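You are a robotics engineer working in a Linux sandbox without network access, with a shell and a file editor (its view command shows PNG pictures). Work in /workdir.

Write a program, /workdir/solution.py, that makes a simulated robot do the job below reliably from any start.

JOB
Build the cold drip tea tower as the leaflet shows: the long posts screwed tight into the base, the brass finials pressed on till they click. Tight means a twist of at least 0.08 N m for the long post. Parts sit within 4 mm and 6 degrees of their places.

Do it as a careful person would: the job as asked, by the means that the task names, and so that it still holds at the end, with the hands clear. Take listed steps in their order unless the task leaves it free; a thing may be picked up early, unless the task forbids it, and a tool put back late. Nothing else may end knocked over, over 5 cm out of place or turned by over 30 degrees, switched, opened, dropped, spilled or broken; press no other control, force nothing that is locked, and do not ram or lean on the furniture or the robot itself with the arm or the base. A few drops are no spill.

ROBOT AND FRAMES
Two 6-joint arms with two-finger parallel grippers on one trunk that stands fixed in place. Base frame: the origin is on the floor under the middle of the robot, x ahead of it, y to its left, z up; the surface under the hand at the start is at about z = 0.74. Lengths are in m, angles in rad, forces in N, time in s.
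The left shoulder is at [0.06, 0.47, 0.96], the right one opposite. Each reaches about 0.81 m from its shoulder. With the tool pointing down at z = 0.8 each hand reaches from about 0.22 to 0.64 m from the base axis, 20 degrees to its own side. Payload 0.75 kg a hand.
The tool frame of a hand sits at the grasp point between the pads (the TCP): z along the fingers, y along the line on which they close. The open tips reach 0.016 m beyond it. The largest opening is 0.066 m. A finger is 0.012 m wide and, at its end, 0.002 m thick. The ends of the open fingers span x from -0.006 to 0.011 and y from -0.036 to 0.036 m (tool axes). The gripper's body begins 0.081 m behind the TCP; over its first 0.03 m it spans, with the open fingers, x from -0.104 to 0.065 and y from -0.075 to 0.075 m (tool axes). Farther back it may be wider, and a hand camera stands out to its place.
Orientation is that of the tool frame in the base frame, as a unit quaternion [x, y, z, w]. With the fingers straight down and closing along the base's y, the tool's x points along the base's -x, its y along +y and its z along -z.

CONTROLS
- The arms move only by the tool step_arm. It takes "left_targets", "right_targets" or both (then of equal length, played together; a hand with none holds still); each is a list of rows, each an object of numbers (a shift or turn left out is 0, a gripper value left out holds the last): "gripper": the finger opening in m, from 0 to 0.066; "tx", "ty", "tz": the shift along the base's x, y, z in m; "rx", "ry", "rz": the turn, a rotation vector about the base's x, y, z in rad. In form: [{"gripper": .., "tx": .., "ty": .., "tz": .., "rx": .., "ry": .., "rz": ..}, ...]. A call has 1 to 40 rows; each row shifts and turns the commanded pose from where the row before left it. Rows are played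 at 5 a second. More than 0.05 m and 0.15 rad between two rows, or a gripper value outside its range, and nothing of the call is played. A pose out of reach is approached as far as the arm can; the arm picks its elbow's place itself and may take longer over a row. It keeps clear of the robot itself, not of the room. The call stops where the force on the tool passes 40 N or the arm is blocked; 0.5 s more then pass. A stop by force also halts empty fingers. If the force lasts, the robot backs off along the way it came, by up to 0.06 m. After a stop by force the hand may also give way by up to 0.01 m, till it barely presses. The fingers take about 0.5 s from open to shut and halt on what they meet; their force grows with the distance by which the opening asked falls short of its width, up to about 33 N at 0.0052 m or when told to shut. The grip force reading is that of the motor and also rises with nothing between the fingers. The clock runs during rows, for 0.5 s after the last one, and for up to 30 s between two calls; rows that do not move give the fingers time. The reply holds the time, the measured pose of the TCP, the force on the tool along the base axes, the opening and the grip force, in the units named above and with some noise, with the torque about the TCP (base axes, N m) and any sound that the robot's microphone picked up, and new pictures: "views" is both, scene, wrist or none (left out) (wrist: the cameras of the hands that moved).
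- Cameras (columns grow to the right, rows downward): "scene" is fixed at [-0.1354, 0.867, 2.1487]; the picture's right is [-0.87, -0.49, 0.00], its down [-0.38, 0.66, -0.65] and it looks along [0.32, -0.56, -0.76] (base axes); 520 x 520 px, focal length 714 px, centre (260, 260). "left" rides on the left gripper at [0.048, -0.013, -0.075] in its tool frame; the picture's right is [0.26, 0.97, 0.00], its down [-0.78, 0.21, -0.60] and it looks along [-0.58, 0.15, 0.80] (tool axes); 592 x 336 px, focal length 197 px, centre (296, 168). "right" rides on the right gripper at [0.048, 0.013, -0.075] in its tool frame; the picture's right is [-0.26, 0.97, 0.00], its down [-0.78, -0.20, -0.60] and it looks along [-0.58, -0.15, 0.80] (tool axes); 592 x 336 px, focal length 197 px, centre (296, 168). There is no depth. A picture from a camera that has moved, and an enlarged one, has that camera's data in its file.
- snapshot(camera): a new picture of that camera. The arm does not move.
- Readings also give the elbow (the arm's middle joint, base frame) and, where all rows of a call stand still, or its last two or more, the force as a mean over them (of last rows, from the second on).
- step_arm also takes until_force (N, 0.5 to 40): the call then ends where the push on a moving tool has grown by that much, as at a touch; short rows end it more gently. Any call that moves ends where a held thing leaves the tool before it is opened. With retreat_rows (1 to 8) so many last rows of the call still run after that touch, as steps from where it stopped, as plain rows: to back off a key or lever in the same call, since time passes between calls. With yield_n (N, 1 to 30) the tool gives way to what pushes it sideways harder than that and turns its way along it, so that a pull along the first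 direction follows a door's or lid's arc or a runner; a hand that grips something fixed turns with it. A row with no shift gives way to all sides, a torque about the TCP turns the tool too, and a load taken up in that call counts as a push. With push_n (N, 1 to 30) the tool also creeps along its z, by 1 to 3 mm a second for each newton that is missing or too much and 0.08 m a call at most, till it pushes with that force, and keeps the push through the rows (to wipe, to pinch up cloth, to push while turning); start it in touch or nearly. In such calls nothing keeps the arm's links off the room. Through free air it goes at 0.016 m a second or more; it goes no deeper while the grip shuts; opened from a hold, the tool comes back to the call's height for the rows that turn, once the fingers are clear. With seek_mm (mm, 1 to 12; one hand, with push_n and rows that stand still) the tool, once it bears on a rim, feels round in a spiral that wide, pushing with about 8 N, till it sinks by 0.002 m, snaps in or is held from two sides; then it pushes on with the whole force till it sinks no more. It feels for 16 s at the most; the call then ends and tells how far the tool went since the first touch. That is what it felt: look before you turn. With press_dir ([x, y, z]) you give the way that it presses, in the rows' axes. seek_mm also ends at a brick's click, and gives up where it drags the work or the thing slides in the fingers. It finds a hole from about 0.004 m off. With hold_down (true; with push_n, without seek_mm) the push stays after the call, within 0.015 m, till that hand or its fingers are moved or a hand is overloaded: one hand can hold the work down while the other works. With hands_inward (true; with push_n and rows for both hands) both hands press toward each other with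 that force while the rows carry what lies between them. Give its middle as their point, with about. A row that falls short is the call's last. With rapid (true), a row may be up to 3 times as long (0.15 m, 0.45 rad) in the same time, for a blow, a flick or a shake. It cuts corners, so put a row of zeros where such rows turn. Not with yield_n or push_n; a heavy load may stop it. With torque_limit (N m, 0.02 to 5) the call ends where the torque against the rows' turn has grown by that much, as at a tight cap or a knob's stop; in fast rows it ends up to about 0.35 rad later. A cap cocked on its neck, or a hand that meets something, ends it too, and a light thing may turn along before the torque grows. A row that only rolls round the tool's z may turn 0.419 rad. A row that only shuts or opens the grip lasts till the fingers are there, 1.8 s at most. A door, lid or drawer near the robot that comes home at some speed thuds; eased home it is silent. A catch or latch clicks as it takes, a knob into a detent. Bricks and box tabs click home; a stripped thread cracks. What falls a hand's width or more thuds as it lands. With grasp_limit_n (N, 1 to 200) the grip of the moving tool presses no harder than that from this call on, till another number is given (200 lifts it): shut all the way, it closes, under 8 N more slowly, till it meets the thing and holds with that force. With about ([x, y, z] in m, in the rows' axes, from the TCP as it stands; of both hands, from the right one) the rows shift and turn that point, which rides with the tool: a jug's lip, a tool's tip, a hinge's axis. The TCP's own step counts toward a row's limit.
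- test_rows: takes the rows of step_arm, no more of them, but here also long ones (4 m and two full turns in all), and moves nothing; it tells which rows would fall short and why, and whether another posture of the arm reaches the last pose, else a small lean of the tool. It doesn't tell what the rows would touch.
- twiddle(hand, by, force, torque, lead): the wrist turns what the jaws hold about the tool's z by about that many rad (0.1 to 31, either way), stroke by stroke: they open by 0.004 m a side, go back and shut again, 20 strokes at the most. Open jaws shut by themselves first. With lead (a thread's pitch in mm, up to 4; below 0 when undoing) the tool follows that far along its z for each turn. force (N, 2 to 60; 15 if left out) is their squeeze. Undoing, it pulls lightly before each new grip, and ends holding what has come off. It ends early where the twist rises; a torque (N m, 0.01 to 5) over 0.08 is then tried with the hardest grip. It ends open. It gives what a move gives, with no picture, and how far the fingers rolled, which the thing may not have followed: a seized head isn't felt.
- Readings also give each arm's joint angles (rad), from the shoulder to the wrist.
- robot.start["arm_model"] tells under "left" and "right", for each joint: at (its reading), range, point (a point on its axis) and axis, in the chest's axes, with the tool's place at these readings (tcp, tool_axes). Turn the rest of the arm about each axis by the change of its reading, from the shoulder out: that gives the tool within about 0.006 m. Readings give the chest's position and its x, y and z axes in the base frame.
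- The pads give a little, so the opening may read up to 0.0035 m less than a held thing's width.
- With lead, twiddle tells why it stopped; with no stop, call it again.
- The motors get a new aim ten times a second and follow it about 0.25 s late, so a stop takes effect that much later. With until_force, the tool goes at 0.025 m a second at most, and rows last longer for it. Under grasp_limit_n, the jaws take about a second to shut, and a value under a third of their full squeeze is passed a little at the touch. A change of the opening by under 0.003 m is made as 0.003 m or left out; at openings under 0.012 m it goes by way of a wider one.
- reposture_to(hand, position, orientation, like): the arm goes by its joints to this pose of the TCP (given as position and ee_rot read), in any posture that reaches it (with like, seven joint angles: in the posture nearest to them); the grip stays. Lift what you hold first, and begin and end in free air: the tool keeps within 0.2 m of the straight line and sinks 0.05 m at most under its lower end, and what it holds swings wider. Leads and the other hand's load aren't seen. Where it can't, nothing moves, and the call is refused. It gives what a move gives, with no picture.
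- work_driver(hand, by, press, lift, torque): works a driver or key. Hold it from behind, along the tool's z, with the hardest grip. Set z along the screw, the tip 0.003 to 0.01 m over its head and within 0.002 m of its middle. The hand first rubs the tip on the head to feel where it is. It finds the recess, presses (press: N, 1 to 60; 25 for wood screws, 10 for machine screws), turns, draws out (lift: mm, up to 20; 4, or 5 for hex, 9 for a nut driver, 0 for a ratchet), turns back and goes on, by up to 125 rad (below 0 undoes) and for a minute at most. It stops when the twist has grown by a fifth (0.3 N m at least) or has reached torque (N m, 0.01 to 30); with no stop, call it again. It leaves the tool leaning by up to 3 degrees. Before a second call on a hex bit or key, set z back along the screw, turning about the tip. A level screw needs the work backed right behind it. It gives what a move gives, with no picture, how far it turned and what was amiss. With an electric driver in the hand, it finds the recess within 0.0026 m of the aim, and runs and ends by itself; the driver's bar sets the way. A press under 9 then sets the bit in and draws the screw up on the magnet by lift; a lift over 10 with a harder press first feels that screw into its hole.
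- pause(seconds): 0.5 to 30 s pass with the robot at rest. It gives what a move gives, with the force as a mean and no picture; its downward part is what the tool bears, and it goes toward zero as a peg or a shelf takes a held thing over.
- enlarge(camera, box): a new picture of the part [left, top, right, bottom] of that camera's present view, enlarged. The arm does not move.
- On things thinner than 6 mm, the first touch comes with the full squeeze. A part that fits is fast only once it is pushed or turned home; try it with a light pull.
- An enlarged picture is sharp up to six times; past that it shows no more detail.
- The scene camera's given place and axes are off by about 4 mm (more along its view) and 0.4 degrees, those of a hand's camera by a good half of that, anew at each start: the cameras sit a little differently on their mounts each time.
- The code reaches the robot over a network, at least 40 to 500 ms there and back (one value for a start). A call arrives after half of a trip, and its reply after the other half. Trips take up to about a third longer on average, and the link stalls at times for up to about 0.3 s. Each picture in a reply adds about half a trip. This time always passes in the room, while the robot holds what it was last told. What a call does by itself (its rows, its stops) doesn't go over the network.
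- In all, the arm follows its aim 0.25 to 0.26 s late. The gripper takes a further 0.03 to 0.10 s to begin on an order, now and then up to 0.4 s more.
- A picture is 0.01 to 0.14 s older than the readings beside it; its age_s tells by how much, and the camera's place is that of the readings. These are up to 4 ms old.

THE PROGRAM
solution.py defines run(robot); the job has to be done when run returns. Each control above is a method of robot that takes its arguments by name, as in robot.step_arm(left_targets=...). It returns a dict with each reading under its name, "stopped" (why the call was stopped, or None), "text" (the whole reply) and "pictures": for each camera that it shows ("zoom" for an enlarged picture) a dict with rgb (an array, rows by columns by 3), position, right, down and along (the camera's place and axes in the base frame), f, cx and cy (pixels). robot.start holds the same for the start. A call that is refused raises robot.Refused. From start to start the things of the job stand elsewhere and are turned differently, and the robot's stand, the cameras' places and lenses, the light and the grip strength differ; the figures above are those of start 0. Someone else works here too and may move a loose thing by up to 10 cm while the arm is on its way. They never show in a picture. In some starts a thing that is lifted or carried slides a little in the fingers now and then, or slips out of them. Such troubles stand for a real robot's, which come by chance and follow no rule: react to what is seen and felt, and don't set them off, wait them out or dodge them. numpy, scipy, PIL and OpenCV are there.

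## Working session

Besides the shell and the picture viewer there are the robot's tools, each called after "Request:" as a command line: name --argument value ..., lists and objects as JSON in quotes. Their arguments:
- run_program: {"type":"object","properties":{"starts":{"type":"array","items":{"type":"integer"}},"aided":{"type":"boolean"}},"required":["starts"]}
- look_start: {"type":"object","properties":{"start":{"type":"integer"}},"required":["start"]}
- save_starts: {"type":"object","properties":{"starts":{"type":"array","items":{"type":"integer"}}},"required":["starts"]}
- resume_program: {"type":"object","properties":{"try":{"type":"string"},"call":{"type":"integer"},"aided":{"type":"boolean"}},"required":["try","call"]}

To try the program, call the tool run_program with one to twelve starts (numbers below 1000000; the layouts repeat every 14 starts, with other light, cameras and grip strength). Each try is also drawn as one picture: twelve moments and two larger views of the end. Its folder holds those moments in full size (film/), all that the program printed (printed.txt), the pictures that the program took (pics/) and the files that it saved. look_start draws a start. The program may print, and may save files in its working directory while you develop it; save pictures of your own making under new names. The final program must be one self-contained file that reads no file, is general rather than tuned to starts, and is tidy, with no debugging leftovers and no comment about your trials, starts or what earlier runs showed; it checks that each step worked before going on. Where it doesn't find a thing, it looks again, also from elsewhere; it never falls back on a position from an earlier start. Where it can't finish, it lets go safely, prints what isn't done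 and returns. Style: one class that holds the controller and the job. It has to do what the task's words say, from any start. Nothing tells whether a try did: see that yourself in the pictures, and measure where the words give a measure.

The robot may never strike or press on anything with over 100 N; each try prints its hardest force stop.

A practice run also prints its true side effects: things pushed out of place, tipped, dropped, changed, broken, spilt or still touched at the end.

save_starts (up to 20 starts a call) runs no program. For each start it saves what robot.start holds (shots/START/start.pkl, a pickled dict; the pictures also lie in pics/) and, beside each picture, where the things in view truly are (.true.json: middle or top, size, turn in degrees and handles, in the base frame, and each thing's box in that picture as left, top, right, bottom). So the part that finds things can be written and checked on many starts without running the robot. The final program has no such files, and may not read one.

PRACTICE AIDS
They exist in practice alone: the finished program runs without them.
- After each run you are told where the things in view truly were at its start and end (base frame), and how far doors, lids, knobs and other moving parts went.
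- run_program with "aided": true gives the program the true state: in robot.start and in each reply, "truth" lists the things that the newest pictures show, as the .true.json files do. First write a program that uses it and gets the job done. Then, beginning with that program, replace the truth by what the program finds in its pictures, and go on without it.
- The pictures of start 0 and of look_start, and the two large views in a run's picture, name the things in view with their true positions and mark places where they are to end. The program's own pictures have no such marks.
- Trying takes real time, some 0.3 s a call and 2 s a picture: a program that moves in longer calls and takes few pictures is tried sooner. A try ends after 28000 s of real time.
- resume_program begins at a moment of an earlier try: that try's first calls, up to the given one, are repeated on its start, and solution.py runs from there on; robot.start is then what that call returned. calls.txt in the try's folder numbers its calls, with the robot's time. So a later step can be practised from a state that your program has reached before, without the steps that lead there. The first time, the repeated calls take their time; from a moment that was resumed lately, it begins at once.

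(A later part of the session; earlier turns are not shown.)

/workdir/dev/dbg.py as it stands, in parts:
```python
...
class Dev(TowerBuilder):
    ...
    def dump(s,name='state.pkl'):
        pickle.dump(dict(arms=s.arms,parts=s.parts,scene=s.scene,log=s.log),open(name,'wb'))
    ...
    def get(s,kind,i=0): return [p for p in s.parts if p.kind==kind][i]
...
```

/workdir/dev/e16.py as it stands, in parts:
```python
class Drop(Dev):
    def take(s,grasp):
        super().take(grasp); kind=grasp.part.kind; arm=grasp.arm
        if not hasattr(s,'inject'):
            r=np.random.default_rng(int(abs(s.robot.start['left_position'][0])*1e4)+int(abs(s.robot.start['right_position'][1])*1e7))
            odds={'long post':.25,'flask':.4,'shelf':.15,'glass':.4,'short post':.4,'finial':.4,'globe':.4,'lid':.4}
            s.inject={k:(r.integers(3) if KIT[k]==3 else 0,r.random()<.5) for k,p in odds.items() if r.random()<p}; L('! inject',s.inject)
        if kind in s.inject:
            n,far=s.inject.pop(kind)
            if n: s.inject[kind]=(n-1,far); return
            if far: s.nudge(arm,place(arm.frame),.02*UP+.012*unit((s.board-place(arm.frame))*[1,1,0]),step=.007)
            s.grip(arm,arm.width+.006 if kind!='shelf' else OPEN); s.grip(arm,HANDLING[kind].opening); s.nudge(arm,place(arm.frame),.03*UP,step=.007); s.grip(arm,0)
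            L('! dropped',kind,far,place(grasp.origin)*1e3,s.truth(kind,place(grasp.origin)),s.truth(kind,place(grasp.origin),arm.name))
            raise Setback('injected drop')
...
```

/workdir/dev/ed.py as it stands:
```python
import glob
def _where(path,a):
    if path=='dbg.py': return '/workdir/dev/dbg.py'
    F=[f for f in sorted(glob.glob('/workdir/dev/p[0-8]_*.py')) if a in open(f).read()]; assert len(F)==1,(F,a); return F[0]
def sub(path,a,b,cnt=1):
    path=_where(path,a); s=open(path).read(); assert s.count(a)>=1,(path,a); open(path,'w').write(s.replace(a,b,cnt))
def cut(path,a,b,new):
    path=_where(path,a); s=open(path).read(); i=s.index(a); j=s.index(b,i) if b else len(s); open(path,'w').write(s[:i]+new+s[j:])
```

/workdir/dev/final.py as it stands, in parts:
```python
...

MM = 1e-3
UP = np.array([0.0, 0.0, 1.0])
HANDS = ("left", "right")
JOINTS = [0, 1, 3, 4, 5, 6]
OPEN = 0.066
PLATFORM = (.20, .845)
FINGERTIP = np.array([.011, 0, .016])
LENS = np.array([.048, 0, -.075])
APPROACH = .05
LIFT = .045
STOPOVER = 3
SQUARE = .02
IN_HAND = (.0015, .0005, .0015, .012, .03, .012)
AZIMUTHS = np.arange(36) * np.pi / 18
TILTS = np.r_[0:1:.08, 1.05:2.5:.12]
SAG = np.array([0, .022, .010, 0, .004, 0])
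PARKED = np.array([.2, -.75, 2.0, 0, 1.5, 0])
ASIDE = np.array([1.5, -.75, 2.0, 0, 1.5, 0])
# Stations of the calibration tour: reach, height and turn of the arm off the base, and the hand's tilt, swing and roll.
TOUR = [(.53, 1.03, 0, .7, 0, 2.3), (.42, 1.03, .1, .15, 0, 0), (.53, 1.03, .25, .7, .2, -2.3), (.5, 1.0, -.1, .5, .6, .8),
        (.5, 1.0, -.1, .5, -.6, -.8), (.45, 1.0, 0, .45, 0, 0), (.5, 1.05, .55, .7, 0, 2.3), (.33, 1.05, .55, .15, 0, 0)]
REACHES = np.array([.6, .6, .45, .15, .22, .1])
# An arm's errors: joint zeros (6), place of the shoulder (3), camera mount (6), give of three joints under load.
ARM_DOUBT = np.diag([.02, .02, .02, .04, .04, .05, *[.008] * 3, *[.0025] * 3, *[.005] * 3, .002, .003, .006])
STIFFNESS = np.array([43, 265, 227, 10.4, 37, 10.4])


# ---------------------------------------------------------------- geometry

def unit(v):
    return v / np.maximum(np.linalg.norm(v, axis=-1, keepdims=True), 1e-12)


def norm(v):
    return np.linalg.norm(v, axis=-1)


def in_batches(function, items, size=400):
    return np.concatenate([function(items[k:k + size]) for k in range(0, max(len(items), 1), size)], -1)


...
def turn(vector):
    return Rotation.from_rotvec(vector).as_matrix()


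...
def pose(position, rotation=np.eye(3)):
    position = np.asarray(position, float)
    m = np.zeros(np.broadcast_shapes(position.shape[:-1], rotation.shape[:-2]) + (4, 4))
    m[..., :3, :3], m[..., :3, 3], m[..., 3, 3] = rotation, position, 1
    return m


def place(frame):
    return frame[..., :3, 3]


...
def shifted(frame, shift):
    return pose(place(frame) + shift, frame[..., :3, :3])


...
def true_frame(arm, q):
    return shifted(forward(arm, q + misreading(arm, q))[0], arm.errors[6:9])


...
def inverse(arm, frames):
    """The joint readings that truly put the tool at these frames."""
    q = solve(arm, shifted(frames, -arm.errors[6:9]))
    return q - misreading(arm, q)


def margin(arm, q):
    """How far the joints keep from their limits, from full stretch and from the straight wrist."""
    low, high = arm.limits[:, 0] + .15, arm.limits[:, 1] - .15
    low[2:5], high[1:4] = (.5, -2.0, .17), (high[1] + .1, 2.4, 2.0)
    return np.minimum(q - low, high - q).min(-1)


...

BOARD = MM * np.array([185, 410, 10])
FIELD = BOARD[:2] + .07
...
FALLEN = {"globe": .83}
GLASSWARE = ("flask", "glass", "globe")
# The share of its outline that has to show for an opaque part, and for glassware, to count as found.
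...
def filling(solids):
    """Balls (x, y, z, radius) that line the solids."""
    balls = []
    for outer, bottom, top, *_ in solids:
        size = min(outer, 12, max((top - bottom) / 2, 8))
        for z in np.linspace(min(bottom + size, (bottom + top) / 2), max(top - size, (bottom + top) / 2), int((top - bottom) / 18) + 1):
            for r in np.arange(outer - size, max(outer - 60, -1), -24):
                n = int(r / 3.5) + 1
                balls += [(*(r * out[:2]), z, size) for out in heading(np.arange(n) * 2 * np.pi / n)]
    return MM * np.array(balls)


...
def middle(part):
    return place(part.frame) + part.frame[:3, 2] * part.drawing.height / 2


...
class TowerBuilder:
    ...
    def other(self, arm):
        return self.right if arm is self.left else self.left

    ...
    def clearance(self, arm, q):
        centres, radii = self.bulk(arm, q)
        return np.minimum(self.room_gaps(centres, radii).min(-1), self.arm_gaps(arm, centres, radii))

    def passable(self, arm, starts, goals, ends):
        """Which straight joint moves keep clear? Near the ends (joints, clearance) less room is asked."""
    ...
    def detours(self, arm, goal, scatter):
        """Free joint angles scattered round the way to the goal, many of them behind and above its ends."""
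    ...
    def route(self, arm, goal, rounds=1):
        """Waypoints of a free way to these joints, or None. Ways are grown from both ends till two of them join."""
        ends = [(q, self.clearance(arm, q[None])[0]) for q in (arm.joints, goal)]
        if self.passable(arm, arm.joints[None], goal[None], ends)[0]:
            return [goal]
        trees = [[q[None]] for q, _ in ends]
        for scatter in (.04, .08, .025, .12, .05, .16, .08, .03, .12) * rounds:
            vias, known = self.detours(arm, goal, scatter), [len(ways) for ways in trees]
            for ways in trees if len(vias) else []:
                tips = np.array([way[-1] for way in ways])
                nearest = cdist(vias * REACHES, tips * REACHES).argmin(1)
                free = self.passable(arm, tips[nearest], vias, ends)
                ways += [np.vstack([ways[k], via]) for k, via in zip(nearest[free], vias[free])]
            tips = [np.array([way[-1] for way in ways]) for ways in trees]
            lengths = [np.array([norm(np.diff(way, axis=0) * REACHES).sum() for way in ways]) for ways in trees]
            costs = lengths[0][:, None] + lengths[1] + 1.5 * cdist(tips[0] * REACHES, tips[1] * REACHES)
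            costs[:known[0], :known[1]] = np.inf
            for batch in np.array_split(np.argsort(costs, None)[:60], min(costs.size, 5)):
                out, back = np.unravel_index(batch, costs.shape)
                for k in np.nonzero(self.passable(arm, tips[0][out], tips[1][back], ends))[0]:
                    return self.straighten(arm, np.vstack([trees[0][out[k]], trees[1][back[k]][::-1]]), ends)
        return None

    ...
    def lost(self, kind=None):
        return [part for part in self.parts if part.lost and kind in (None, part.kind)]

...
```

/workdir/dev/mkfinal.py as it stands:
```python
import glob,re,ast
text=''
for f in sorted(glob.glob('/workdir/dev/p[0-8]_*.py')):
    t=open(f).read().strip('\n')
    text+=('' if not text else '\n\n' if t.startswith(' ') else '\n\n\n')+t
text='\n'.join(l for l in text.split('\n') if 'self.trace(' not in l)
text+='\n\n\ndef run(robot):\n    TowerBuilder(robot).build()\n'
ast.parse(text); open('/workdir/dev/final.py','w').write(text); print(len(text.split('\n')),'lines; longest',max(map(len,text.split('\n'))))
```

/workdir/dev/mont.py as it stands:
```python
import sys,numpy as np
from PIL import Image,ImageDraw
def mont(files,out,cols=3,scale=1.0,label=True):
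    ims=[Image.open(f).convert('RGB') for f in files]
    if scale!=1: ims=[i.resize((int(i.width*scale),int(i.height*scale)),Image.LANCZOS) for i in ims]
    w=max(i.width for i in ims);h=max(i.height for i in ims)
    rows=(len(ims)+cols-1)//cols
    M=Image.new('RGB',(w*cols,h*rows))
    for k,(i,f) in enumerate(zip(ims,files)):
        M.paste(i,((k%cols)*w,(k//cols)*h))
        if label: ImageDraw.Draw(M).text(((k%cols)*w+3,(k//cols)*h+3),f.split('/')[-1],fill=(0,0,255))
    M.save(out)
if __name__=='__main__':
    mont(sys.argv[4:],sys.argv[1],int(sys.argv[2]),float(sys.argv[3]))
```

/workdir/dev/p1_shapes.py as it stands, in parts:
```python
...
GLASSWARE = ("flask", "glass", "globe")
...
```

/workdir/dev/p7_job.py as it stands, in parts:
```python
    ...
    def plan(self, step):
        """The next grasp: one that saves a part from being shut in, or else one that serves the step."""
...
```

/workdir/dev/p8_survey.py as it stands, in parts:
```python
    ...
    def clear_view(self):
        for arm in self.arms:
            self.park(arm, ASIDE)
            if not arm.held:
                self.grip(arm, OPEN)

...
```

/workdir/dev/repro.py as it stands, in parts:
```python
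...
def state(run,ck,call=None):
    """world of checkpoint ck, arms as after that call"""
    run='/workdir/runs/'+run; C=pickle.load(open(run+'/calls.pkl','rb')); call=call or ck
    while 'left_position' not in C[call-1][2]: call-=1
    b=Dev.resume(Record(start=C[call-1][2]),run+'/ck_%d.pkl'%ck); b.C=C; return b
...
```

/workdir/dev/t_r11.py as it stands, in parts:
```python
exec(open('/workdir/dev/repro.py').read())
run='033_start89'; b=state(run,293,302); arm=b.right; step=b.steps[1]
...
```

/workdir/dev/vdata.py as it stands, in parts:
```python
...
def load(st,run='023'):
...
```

```bash
cd /workdir/dev; cat > t_r12.py <<'E'
exec(open('repro.py').read())
b=state('036_start95',1001,1001)
step=[s for s in b.steps if not s.done][0]
t=time.time(); g=b.plan(step); print(time.time()-t)
pickle.dump((b.parts.index(g.part) if False else [i for i,p in enumerate(b.parts) if p is g.part][0],g.tool,g.goal,g.spin,g.arm.name),open('/tmp/g95.pkl','wb'))
for i in range(1008,1030): print(i,b.C[i-1][0],[k for k in b.C[i-1][1]],b.C[i-1][2].get('left_position'),b.C[i-1][2].get('right_position'))
E
timeout 500 python3 t_r12.py
```

```text
== plan finial : finial [676.7 183.4 764.3] left cost 8.1 tilt 0.60>0.32 cpu 50.4 t2172 [294.3 -91.4 761.4]
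50.469249963760376
1008 enlarge ['camera', 'box'] None None
1009 step_arm ['left_targets'] [0.6507, 0.1769, 0.7698] [0.4251, -0.1332, 1.0255]
1010 step_arm ['left_targets'] [0.6592, 0.1786, 0.7611] [0.4251, -0.1332, 1.0255]
1011 step_arm ['left_targets'] [0.6589, 0.1772, 0.7606] [0.4251, -0.1332, 1.0255]
1012 step_arm ['left_targets', 'grasp_limit_n'] [0.6591, 0.1774, 0.7607] [0.4251, -0.1332, 1.0255]
1013 step_arm ['left_targets'] [0.6595, 0.1765, 0.8035] [0.4251, -0.1332, 1.0255]
1014 step_arm ['right_targets'] [0.6612, 0.1767, 0.8076] [0.2505, -0.5089, 1.136]
1015 reposture_to ['hand', 'position', 'orientation', 'like'] [0.6614, 0.1767, 0.808] [0.2519, -0.51, 1.1349]
1016 reposture_to ['hand', 'position', 'orientation', 'like'] [0.6635, 0.1767, 0.8125] [0.2526, -0.5093, 1.1348]
1017 step_arm ['left_targets'] [0.6633, 0.1756, 0.8351] [0.2526, -0.5093, 1.1347]
1018 reposture_to ['hand', 'position', 'orientation', 'like'] [0.6631, 0.1752, 0.8357] [0.2504, -0.5091, 1.1381]
1019 reposture_to ['hand', 'position', 'orientation', 'like'] [0.6641, 0.1713, 0.8419] [0.2493, -0.5091, 1.1384]
1020 step_arm ['left_targets'] [0.6655, 0.1686, 0.8817] [0.2493, -0.5091, 1.1384]
1021 reposture_to ['hand', 'position', 'orientation', 'like'] [0.6655, 0.1685, 0.8819] [0.2463, -0.5086, 1.1418]
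1022 reposture_to ['hand', 'position', 'orientation', 'like'] [0.6654, 0.1664, 0.8816] [0.2462, -0.5083, 1.1424]
1023 step_arm ['left_targets'] [0.6653, 0.1648, 0.9225] [0.2462, -0.5083, 1.1424]
1024 reposture_to ['hand', 'position', 'orientation', 'like'] [0.6653, 0.1647, 0.9226] [0.2431, -0.508, 1.1458]
1025 step_arm ['left_targets'] [0.2804, -0.0906, 0.9978] [0.2431, -0.508, 1.1463]
1026 step_arm ['left_targets'] [0.2931, -0.1171, 0.8265] [0.243, -0.508, 1.1463]
1027 reposture_to ['hand', 'position', 'orientation', 'like'] [0.292, -0.1148, 0.8239] [0.243, -0.508, 1.1463]
1028 enlarge ['camera', 'box'] None None
1029 step_arm ['left_targets'] [0.2911, -0.1147, 0.7911] [0.243, -0.508, 1.1464]
```

```bash
cd /workdir/dev; cat > t_r13.py <<'E'
exec(open('repro.py').read())
b=state('036_start95',1001,1015)
i,tool,goal,spin,name=pickle.load(open('/tmp/g95.pkl','rb'))
a=b.left; p=b.parts[i]; a.held=p; a.hold=np.linalg.inv(tool); p.frame=a.frame@a.hold
G=inverse(a,shifted(goal@spin,LIFT*UP)@tool)
np.set_printoptions(precision=3)
print(a.joints,G,b.clearance(a,np.array([a.joints,G])),margin(a,G))
for seed in range(int(sys.argv[1])):
    b.chance=np.random.default_rng(seed); t=time.time(); w=b.route(a,G,1); print(seed,None if w is None else [place(true_frame(a,q)) for q in w],'%.1f'%(time.time()-t))
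ends = [(q, b.clearance(a, q[None])[0]) for q in (a.joints, G)]
for sc in (.025,.04,.08,.12,.16):
    v=b.detours(a,G,sc); print(sc,len(v),b.passable(a,a.joints,v,ends).sum(),b.passable(a,G,v,ends).sum())
E
timeout 500 python3 t_r13.py 8
```

```text
[-0.518  0.989  0.923  0.338  0.71   2.477] [-1.141  0.916  0.934 -0.209  0.959  0.541] [0.019 0.024] 0.2553890123452248
0 None 5.1
1 None 4.8
2 None 4.9
3 None 4.3
4 None 4.8
5 [array([0.522, 0.172, 1.065]), array([ 0.218, -0.043,  1.072]), array([ 0.294, -0.108,  0.817])] 3.6
6 [array([0.627, 0.149, 1.017]), array([0.501, 0.116, 1.087]), array([ 0.291, -0.037,  1.064]), array([ 0.249, -0.095,  0.951]), array([ 0.294, -0.108,  0.817])] 3.0
7 None 4.6
0.025 40 21 17
0.04 40 24 11
0.08 37 16 11
0.12 18 11 4
0.16 25 12 6
```

```bash
cd /workdir/dev; python3 - <<'E'
from ed import *
sub('','''        if not arm.held:
            vias[::3] = arm.joints''','''        if not (arm.held and arm.held.kind in GLASSWARE):
            vias[::3] = arm.joints''')
E
timeout 500 python3 t_r13.py 10
```

```text
[-0.518  0.989  0.923  0.338  0.71   2.477] [-1.141  0.916  0.934 -0.209  0.959  0.541] [0.019 0.024] 0.2553890123452248
0 [array([0.604, 0.162, 1.036]), array([0.364, 0.027, 1.086]), array([ 0.253, -0.097,  0.932]), array([ 0.294, -0.108,  0.817])] 3.7
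1 None 5.0
2 [array([0.534, 0.245, 0.986]), array([0.44 , 0.179, 1.083]), array([0.307, 0.001, 1.049]), array([ 0.278, -0.087,  0.925]), array([ 0.294, -0.108,  0.817])] 3.5
3 None 4.7
4 None 5.4
5 None 5.1
6 [array([0.627, 0.149, 1.017]), array([0.264, 0.036, 1.141]), array([ 0.279, -0.094,  0.878]), array([ 0.294, -0.108,  0.817])] 1.8
7 None 5.0
8 None 5.0
9 [array([0.585, 0.177, 0.998]), array([0.358, 0.049, 1.091]), array([ 0.223, -0.068,  0.953]), array([ 0.294, -0.108,  0.817])] 1.6
0.025 40 30 7
0.04 40 14 10
0.08 40 16 4
0.12 40 9 3
0.16 40 15 1
```

```bash
cd /workdir/dev; sed -i 's/w=b.route(a,G,1)/w=b.route(a,G,int(sys.argv[2]))/' t_r13.py; timeout 550 python3 t_r13.py 20 4 | cut -c1-60,150-
```

```text
[-0.518  0.989  0.923  0.338  0.71   2.477] [-1.141  0.916  
0 [array([0.604, 0.162, 1.036]), array([0.364, 0.027, 1.086]
1 None 15.6
2 [array([0.534, 0.245, 0.986]), array([0.44 , 0.179, 1.083] 0.817])] 3.1
3 None 14.6
4 None 15.7
5 None 15.7
6 [array([0.627, 0.149, 1.017]), array([0.264, 0.036, 1.141]
7 None 15.4
8 None 15.4
9 [array([0.585, 0.177, 0.998]), array([0.358, 0.049, 1.091]
10 [array([0.65 , 0.188, 0.986]), array([0.379, 0.119, 1.124
11 None 14.9
12 [array([0.571, 0.129, 1.081]), array([ 0.228, -0.026,  1.
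13 [array([0.517, 0.22 , 1.088]), array([0.282, 0.009, 1.068
14 [array([0.609, 0.183, 1.007]), array([0.383, 0.032, 1.106
15 [array([0.662, 0.201, 0.934]), array([0.462, 0.21 , 1.1    0.817])] 4.7
16 None 15.3
17 None 14.5
18 None 14.8
19 None 15.2
0.025 40 24 10
0.04 40 13 4
0.08 40 14 5
0.12 40 13 2
0.16 40 16 3
```

```bash
cd /workdir/dev; python3 - <<'E'
from ed import *
sub('','for scatter in (.04, .08, .025, .12, .05, .16, .08, .03, .12) * rounds:','for failures, scatter in enumerate((.04, .08, .025, .12, .05, .16, .08, .03, .12) * rounds):')
sub('','lengths[1] + 1.5 * cdist(','lengths[1] + (1.5 + failures) * cdist(')
E
sed -i 's/print(seed,None if w is None else .*/print(seed,None if w is None else (len(w),round(norm(np.diff([a.joints,*w],axis=0)*REACHES).sum(),2)),round(time.time()-t,1))/' t_r13.py; timeout 550 python3 t_r13.py 20 4
```

```text
[-0.518  0.989  0.923  0.338  0.71   2.477] [-1.141  0.916  0.934 -0.209  0.959  0.541] [0.019 0.024] 0.2553890123452248
0 (4, np.float64(1.67)) 3.2
1 (5, np.float64(1.45)) 2.6
2 (4, np.float64(1.48)) 1.8
3 (4, np.float64(1.46)) 1.8
4 (3, np.float64(1.16)) 3.3
5 (5, np.float64(1.52)) 2.5
6 (3, np.float64(1.31)) 1.8
7 (4, np.float64(1.63)) 1.9
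8 (4, np.float64(1.54)) 2.4
9 (4, np.float64(1.12)) 1.6
10 (4, np.float64(1.12)) 2.7
11 (3, np.float64(1.32)) 1.6
12 (4, np.float64(1.48)) 1.8
13 (3, np.float64(1.3)) 1.8
14 (4, np.float64(1.05)) 1.6
15 (4, np.float64(1.69)) 3.0
16 (4, np.float64(1.36)) 1.7
17 (4, np.float64(1.47)) 1.9
18 (4, np.float64(1.5)) 1.9
19 (4, np.float64(1.11)) 1.6
0.025 40 24 8
0.04 40 14 8
0.08 40 13 4
0.12 40 13 3
0.16 40 13 6
```

```bash
cd /workdir/dev; python3 - <<'E'
from ed import *
sub('','''        if not (arm.held and arm.held.kind in GLASSWARE):
            vias[::3] = arm.joints''','''        if not arm.held:
            vias[::3] = arm.joints''')
E
timeout 550 python3 t_r13.py 20 4 | tr '\n' ';'
```

```text
[-0.518  0.989  0.923  0.338  0.71   2.477] [-1.141  0.916  0.934 -0.209  0.959  0.541] [0.019 0.024] 0.2553890123452248;0 (4, np.float64(1.04)) 2.7;1 (4, np.float64(0.98)) 1.9;2 (4, np.float64(1.52)) 2.6;3 (4, np.float64(1.14)) 1.3;4 (4, np.float64(1.23)) 2.6;5 (3, np.float64(1.06)) 1.3;6 (4, np.float64(1.17)) 1.2;7 (4, np.float64(1.26)) 1.2;8 (4, np.float64(0.95)) 1.1;9 (4, np.float64(1.2)) 1.3;10 (4, np.float64(0.98)) 1.3;11 (4, np.float64(1.09)) 1.3;12 (4, np.float64(0.97)) 1.3;13 (4, np.float64(0.94)) 1.5;14 (5, np.float64(1.05)) 1.5;15 (5, np.float64(1.06)) 2.7;16 (4, np.float64(1.14)) 2.6;17 (5, np.float64(1.02)) 2.6;18 (4, np.float64(1.2)) 1.4;19 (4, np.float64(1.19)) 2.6;0.025 40 20 18;0.04 40 17 18;0.08 38 16 11;0.12 30 13 5;0.16 20 10 3;
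```

```bash
cd /workdir/dev; python3 mont.py /tmp/m.png 2 1.0 ../runs/036_start101/d0728_014_leftset.png ../runs/036_start101/d0728_015_rightset.png ../runs/036_start101/d0753_016_leftaimflask.png ../runs/036_start101/d0753_017_rightaimflask.png; grep -B3 -A22 "refused 526" ../runs/036_start100/log.txt | cut -c1-170
```

```text
   510 t819 long post 133 1.00 [ 0.3  0.4 -6.4  8.5  5.9 -0. ] F [1.7 0.9 0.1] w17.6
   511 t821 long post 133 1.00 [-0.2] F [-0.9  0.3  2.4] w17.6
   515 t824 long post 211 0.97 [-0.2 -0.1  0.2 -1.  -3.8  0. ] F [ 2.4  3.6 -1.9] w34.4
!  refused 526 reposture_to was refused: it found no way there; nothing moved
   528 t844 long post 96 0.99 [0. 5.] F [-1.9  4.2  0.5] w36.0
      stroke 2.44 off 2.3 y -0.7 tilt 0.64 w 17.6 ff 9.5 Tz 0.09 F [-2.4  0.5  4.9] holder [ 4.5  5.9 18.5]
!  refused 531 reposture_to was refused: it found no way there; nothing moved
   533 t858 long post 94 1.00 [2.4 4.5] F [-0.8  2.5  0.4] w34.8
      stroke 2.44 off 1.9 y -1.0 tilt 0.63 w 17.8 ff 9.7 Tz 0.07 F [-5.1  3.7  5.6] holder [ 3.5  5.  18.3]
!  refused 537 reposture_to was refused: it found no way there; nothing moved
   539 t871 long post 96 1.00 [4.9 4.2] F [-1.6  3.   0. ] w34.8
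      stroke 2.44 off 3.5 y -0.5 tilt 0.64 w 18.0 ff 9.5 Tz 0.07 F [-5.1  1.9  1.6] holder [ 4.4  4.6 18.2]
!  refused 543 reposture_to was refused: it found no way there; nothing moved
   545 t885 long post 96 0.99 [7.3 3.8] F [-1.2  2.9  0.7] w35.0
      stroke 2.44 off 3.1 y -0.8 tilt 0.64 w 17.6 ff 10.7 Tz 0.02 F [-4.4  1.8  3.4] holder [ 3.5  3.9 18.8]
!  refused 548 reposture_to was refused: it found no way there; nothing moved
   550 t898 long post 96 0.99 [9.8 3.2] F [-2.   3.4  0.8] w34.8
      stroke 2.44 off 3.0 y -0.5 tilt 0.64 w 17.8 ff 9.3 Tz 0.06 F [-5.5  2.3  2.8] holder [ 2.3  2.4 18.8]
!  refused 553 reposture_to was refused: it found no way there; nothing moved
   555 t910 long post 96 1.00 [12.2  2.9] F [-1.7  3.7  1.4] w34.8
      stroke 2.44 off 2.5 y -0.3 tilt 0.64 w 17.6 ff 10.4 Tz 0.1 F [-5.2  1.7  1.7] holder [ 1.9  2.5 20.2]
!  refused 558 reposture_to was refused: it found no way there; nothing moved
   560 t923 long post 96 1.00 [14.7  2.4] F [-1.6  3.7  0.9] w34.8
      stroke 2.44 off 2.4 y -0.4 tilt 0.64 w 17.6 ff 9.6 Tz 0.09 F [-4.1  2.   2.5] holder [ 1.1  2.1 19.8]
!  refused 563 reposture_to was refused: it found no way there; nothing moved
   565 t936 long post 96 1.00 [17.1  2.5] F [-1.3  3.9  0.2] w34.8
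```

View /tmp/m.png

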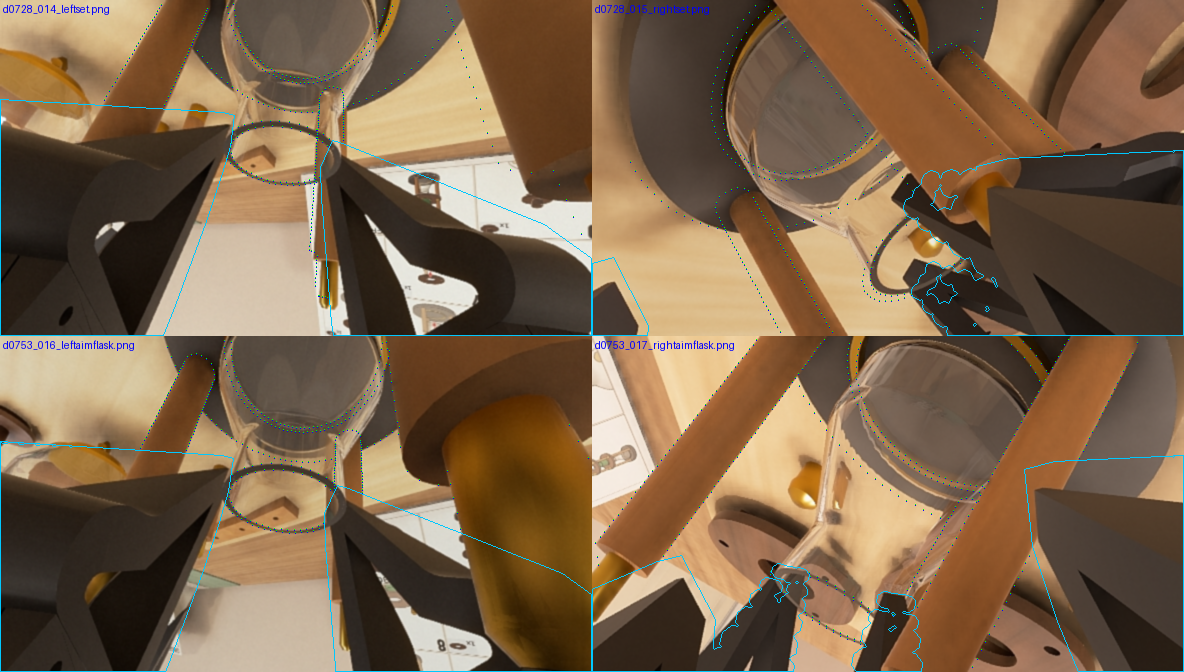

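```bash
cd /workdir/dev; python3 - <<'E'
from ed import *
cut('','MM = 1e-3','# ---------------------------------------------------------------- geometry','''MM = 1e-3
UP = np.array([0.0, 0.0, 1.0])
HANDS = ("left", "right")
# The six moving joints among the seven that are read.
JOINTS = [0, 1, 3, 4, 5, 6]
OPEN = 0.066
# The front and the top of the robot's platform.
PLATFORM = (.20, .845)
# Places in the tool frame.
FINGERTIP = np.array([.011, 0, .016])
LENS = np.array([.048, 0, -.075])
# How far the hand comes in along its fingers, and how high it lifts a part clear.
APPROACH = .05
LIFT = .045
# The planning cost of setting a part down to grip it anew.
STOPOVER = 3
# A part is square to its seat within this angle.
SQUARE = .02
# How far a held part may be off in the hand, along and about the tool's axes.
IN_HAND = (.0015, .0005, .0015, .012, .03, .012)
# The directions from which a grasp is considered.
AZIMUTHS = np.arange(36) * np.pi / 18
TILTS = np.r_[0:1:.08, 1.05:2.5:.12]
# Postures of the left arm that keep it off the work and out of the scene camera's way.
PARKED = np.array([.2, -.75, 2.0, 0, 1.5, 0])
ASIDE = np.array([1.5, -.75, 2.0, 0, 1.5, 0])
# Stations of the calibration tour: reach, height and turn of the arm off the base, and the hand's tilt, swing and roll.
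TOUR = [(.53, 1.03, 0, .7, 0, 2.3), (.42, 1.03, .1, .15, 0, 0), (.53, 1.03, .25, .7, .2, -2.3), (.5, 1.0, -.1, .5, .6, .8),
        (.5, 1.0, -.1, .5, -.6, -.8), (.45, 1.0, 0, .45, 0, 0), (.5, 1.05, .55, .7, 0, 2.3), (.33, 1.05, .55, .15, 0, 0)]
# For each joint: its lever on the hand, its usual sag under the arm's weight and its stiffness in N m a rad.
REACHES = np.array([.6, .6, .45, .15, .22, .1])
SAG = np.array([0, .022, .010, 0, .004, 0])
STIFFNESS = np.array([43, 265, 227, 10.4, 37, 10.4])
# An arm's errors: joint zeros (6), place of the shoulder (3), camera mount (6), give of three joints under load.
ARM_DOUBT = np.diag([.02, .02, .02, .04, .04, .05, *[.008] * 3, *[.0025] * 3, *[.005] * 3, .002, .003, .006])


''')
cut('','BOARD = MM * np.array([185','GLASSWARE = (','''# Half the size of the kit's board, which is centred on the base, and its thickness.
BOARD = MM * np.array([185, 410, 10])
# Parts are sought in a field of that half size, on a grid that fine.
FIELD = BOARD[:2] + .07
GRID = .004
TABLE = .74
# How high racks hold a part over the board, and the tilt of a fallen part that does not lie flat on its side.
RAISED = {"shelf": .012, "long post": .007}
FALLEN = {"globe": .83}
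''')
E
python3 mkfinal.py; python3 - <<'E'
import ast,re
src=open('/workdir/dev/final.py').read(); t=ast.parse(src)
names=[n.name for n in ast.walk(t) if isinstance(n,(ast.FunctionDef,ast.ClassDef))]+[x.id for n in t.body if isinstance(n,ast.Assign) for y in n.targets for x in ast.walk(y) if isinstance(x,ast.Name)]
for n in names:
    if len(re.findall(r'\b%s\b'%n,src))<2: print('unused',n)
for f in ast.walk(t):
    if isinstance(f,ast.FunctionDef):
        st={x.id for x in ast.walk(f) if isinstance(x,ast.Name) and isinstance(x.ctx,ast.Store)}|{a.arg for a in f.args.args}
        ld={x.id for x in ast.walk(f) if isinstance(x,ast.Name) and isinstance(x.ctx,ast.Load)}
        u=st-ld-{'_','self'}
        if u: print(f.name,u)
meths={n.name for n in ast.walk(t) if isinstance(n,ast.FunctionDef)}
attrs={x.attr for x in ast.walk(t) if isinstance(x,ast.Attribute) and isinstance(x.value,ast.Name) and x.value.id=='self' and isinstance(x.ctx,ast.Store)}
print('undefined',{x.attr for x in ast.walk(t) if isinstance(x,ast.Attribute) and isinstance(x.value,ast.Name) and x.value.id=='self'}-meths-attrs)
import builtins
top=set(names)|set(dir(builtins))|{'np','cv2','suppress','Record','linear_sum_assignment','cdist','Rotation'}
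allst={x.id for x in ast.walk(t) if isinstance(x,ast.Name) and isinstance(x.ctx,ast.Store)}|{x.arg for x in ast.walk(t) if isinstance(x,ast.arg)}|{x.name for x in ast.walk(t) if isinstance(x,ast.ExceptHandler)}
print('unknown',{x.id for x in ast.walk(t) if isinstance(x,ast.Name)}-top-allst)
for i,l in enumerate(src.split('\n'),1):
    if len(l)>132: print(i,len(l),l.strip())
E
```

```text
2102 lines; longest 142
unused run
unused __init__
undefined set()
unknown set()
343 136 for z in np.linspace(min(bottom + size, (bottom + top) / 2), max(top - size, (bottom + top) / 2), int((top - bottom) / 18) + 1):
1025 142 wanted = np.min([gap - .002 + .25 * np.maximum(norm((q - end) * REACHES) - .02, 0) for end, gap in ends] + [np.full(len(q), .022)], 0)
1369 135 rings = [earlier.part for earlier in self.steps if earlier.kind in ("shelf", "globe") and earlier.part and earlier is not step]
1443 135 ways = [(trials, pose(place(pivot) + shifts, turn(np.outer(trials[:, 2] / .05, across))) @ shifted(part.frame, -place(pivot)))]
1925 134 if self.lost(kind) and merits[k] > .25 and len(tried) < limit and all(norm(middle(probe) - spot) > .02 for spot in tried):
```

```bash
cd /workdir/dev; python3 - <<'E'
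from ed import *
sub('','''        size = min(outer, 12, max((top - bottom) / 2, 8))
        for z in np.linspace(min(bottom + size, (bottom + top) / 2), max(top - size, (bottom + top) / 2), int((top - bottom) / 18) + 1):
''','''        size, waist = min(outer, 12, max((top - bottom) / 2, 8)), (bottom + top) / 2
        for z in np.linspace(min(bottom + size, waist), max(top - size, waist), int((top - bottom) / 18) + 1):
''')
sub('','''        wanted = np.min([gap - .002 + .25 * np.maximum(norm((q - end) * REACHES) - .02, 0) for end, gap in ends] + [np.full(len(q), .022)], 0)
        fine = in_batches(lambda some: self.clearance(arm, some), q) > wanted
''','''        wanted = np.min([gap - .002 + .25 * np.maximum(norm((q - end) * REACHES) - .02, 0) for end, gap in ends], 0)
        fine = in_batches(lambda some: self.clearance(arm, some), q) > np.minimum(wanted, .022)
''')
sub('','''        rings = [earlier.part for earlier in self.steps if earlier.kind in ("shelf", "globe") and earlier.part and earlier is not step]
''','''        rings = [other.part for other in self.steps if other.kind in ("shelf", "globe") and other.part and other is not step]
''')
sub('','''        ways = [(trials, pose(place(pivot) + shifts, turn(np.outer(trials[:, 2] / .05, across))) @ shifted(part.frame, -place(pivot)))]
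''','''        swings = turn(np.outer(trials[:, 2] / .05, across))
        ways = [(trials, pose(place(pivot) + shifts, swings) @ shifted(part.frame, -place(pivot)))]
''')
sub('','''            if self.lost(kind) and merits[k] > .25 and len(tried) < limit and all(norm(middle(probe) - spot) > .02 for spot in tried):
''','''            untried = all(norm(middle(probe) - spot) > .02 for spot in tried)
            if self.lost(kind) and merits[k] > .25 and len(tried) < limit and untried:
''')
E
python3 mkfinal.py; timeout 200 python3 t_r13.py 3 4 | tr '\n' ';'; cp final.py ../solution.py; mkdir -p old/v12; cp p[0-8]_*.py dbg.py final.py old/v12/; grep -n "#" final.py | grep -v "\-\-\-\-" | cut -c1-170; tail -32 final.py
```

```text
2104 lines; longest 132
[-0.518  0.989  0.923  0.338  0.71   2.477] [-1.141  0.916  0.934 -0.209  0.959  0.541] [0.019 0.024] 0.2553890123452248;0 (4, np.float64(1.04)) 2.8;1 (4, np.float64(0.98)) 1.9;2 (4, np.float64(1.52)) 2.6;0.025 40 22 12;0.04 40 20 14;0.08 38 21 8;0.12 25 6 9;0.16 20 7 2;19:# The six moving joints among the seven that are read.
22:# The front and the top of the robot's platform.
24:# Places in the tool frame.
27:# How far the hand comes in along its fingers, and how high it lifts a part clear.
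30:# The planning cost of setting a part down to grip it anew.
32:# A part is square to its seat within this angle.
34:# How far a held part may be off in the hand, along and about the tool's axes.
36:# The directions from which a grasp is considered.
39:# Postures of the left arm that keep it off the work and out of the scene camera's way.
42:# Stations of the calibration tour: reach, height and turn of the arm off the base, and the hand's tilt, swing and roll.
45:# For each joint: its lever on the hand, its usual sag under the arm's weight and its stiffness in N m a rad.
49:# An arm's errors: joint zeros (6), place of the shoulder (3), camera mount (6), give of three joints under load.
198:        # A joint rests at its command plus its sag, short of that by the play in which friction holds it.
300:# Half the size of the kit's board, which is centred on the base, and its thickness.
302:# Parts are sought in a field of that half size, on a grid that fine.
306:# How high racks hold a part over the board, and the tilt of a fallen part that does not lie flat on its side.
310:# The share of its outline that has to show for an opaque part, and for glassware, to count as found.
314:# The lip of a glass looks dark only from this elevation on.
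394:# What bears a part of the kit and stays on the board when that is taken.
440:# The leaflet's steps: the part, the height of its seat over the board, how deep it enters and if it goes on a post.
444:# A long post's thread. The running grip slips as the post comes down; the tightening grip passes well over 0.08 N m.
680:# Sections of a finger: z, its span along x, and that along y from the pad's face.
800:# A fit that finds no solution ends in a ValueError.
            raise Setback("the base is not to be seen")
        self.board = place(self.base.frame) * [1, 1, 0] + self.board * UP
        self.find("shelf", [overview])
        self.register([overview] + [view for arm in self.arms for view in self.tour(arm)])

    def register(self, pictures):
        views = pictures[:1]
        for _ in range(2):
            views += [view for view in pictures if not any(view is known for known in views) and self.sight(view)]
            self.adjust(views, .008)
        if min(sum(view.camera.name == name for view in views) for name in HANDS) < 4:
            raise Setback("the hands' cameras do not make out the base")
        for part in self.parts[:3]:
            if not part.lost:
                self.refine(views, part, 0)
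        for kind in ("shelf", "short post", "long post"):
            self.find(kind, views)
        self.adjust(views, .004)
        for view in pictures[1:]:
            if not any(view is known for known in views):
                view.camera.frame = camera_frame(view.camera.arm, view.camera.joints)
        posts = [place(part.frame) for part in self.parts if part.kind == "long post" and not part.lost]
        self.fixtures = [new_part("rack", pose(self.surface(a + t * (b - a))))
                         for a in posts for b in posts if norm(a - b) < .08 for t in (-.25, .25)]
        self.search(pictures, KIT)
        cups = [cup for cup in self.candidates("cup", pictures, self.grid(BOARD[:2]), 0, 3) if self.refine(pictures, cup, 0) > .45]
        self.fixtures += cups or [new_part("cup", pose(self.surface(place(part.frame))))
                                  for part in self.parts if part.kind == "globe" and not part.lost]


def run(robot):
    TowerBuilder(robot).build()
grep: warning: stray \ before -
grep: warning: stray \ before -
grep: warning: stray \ before -
```

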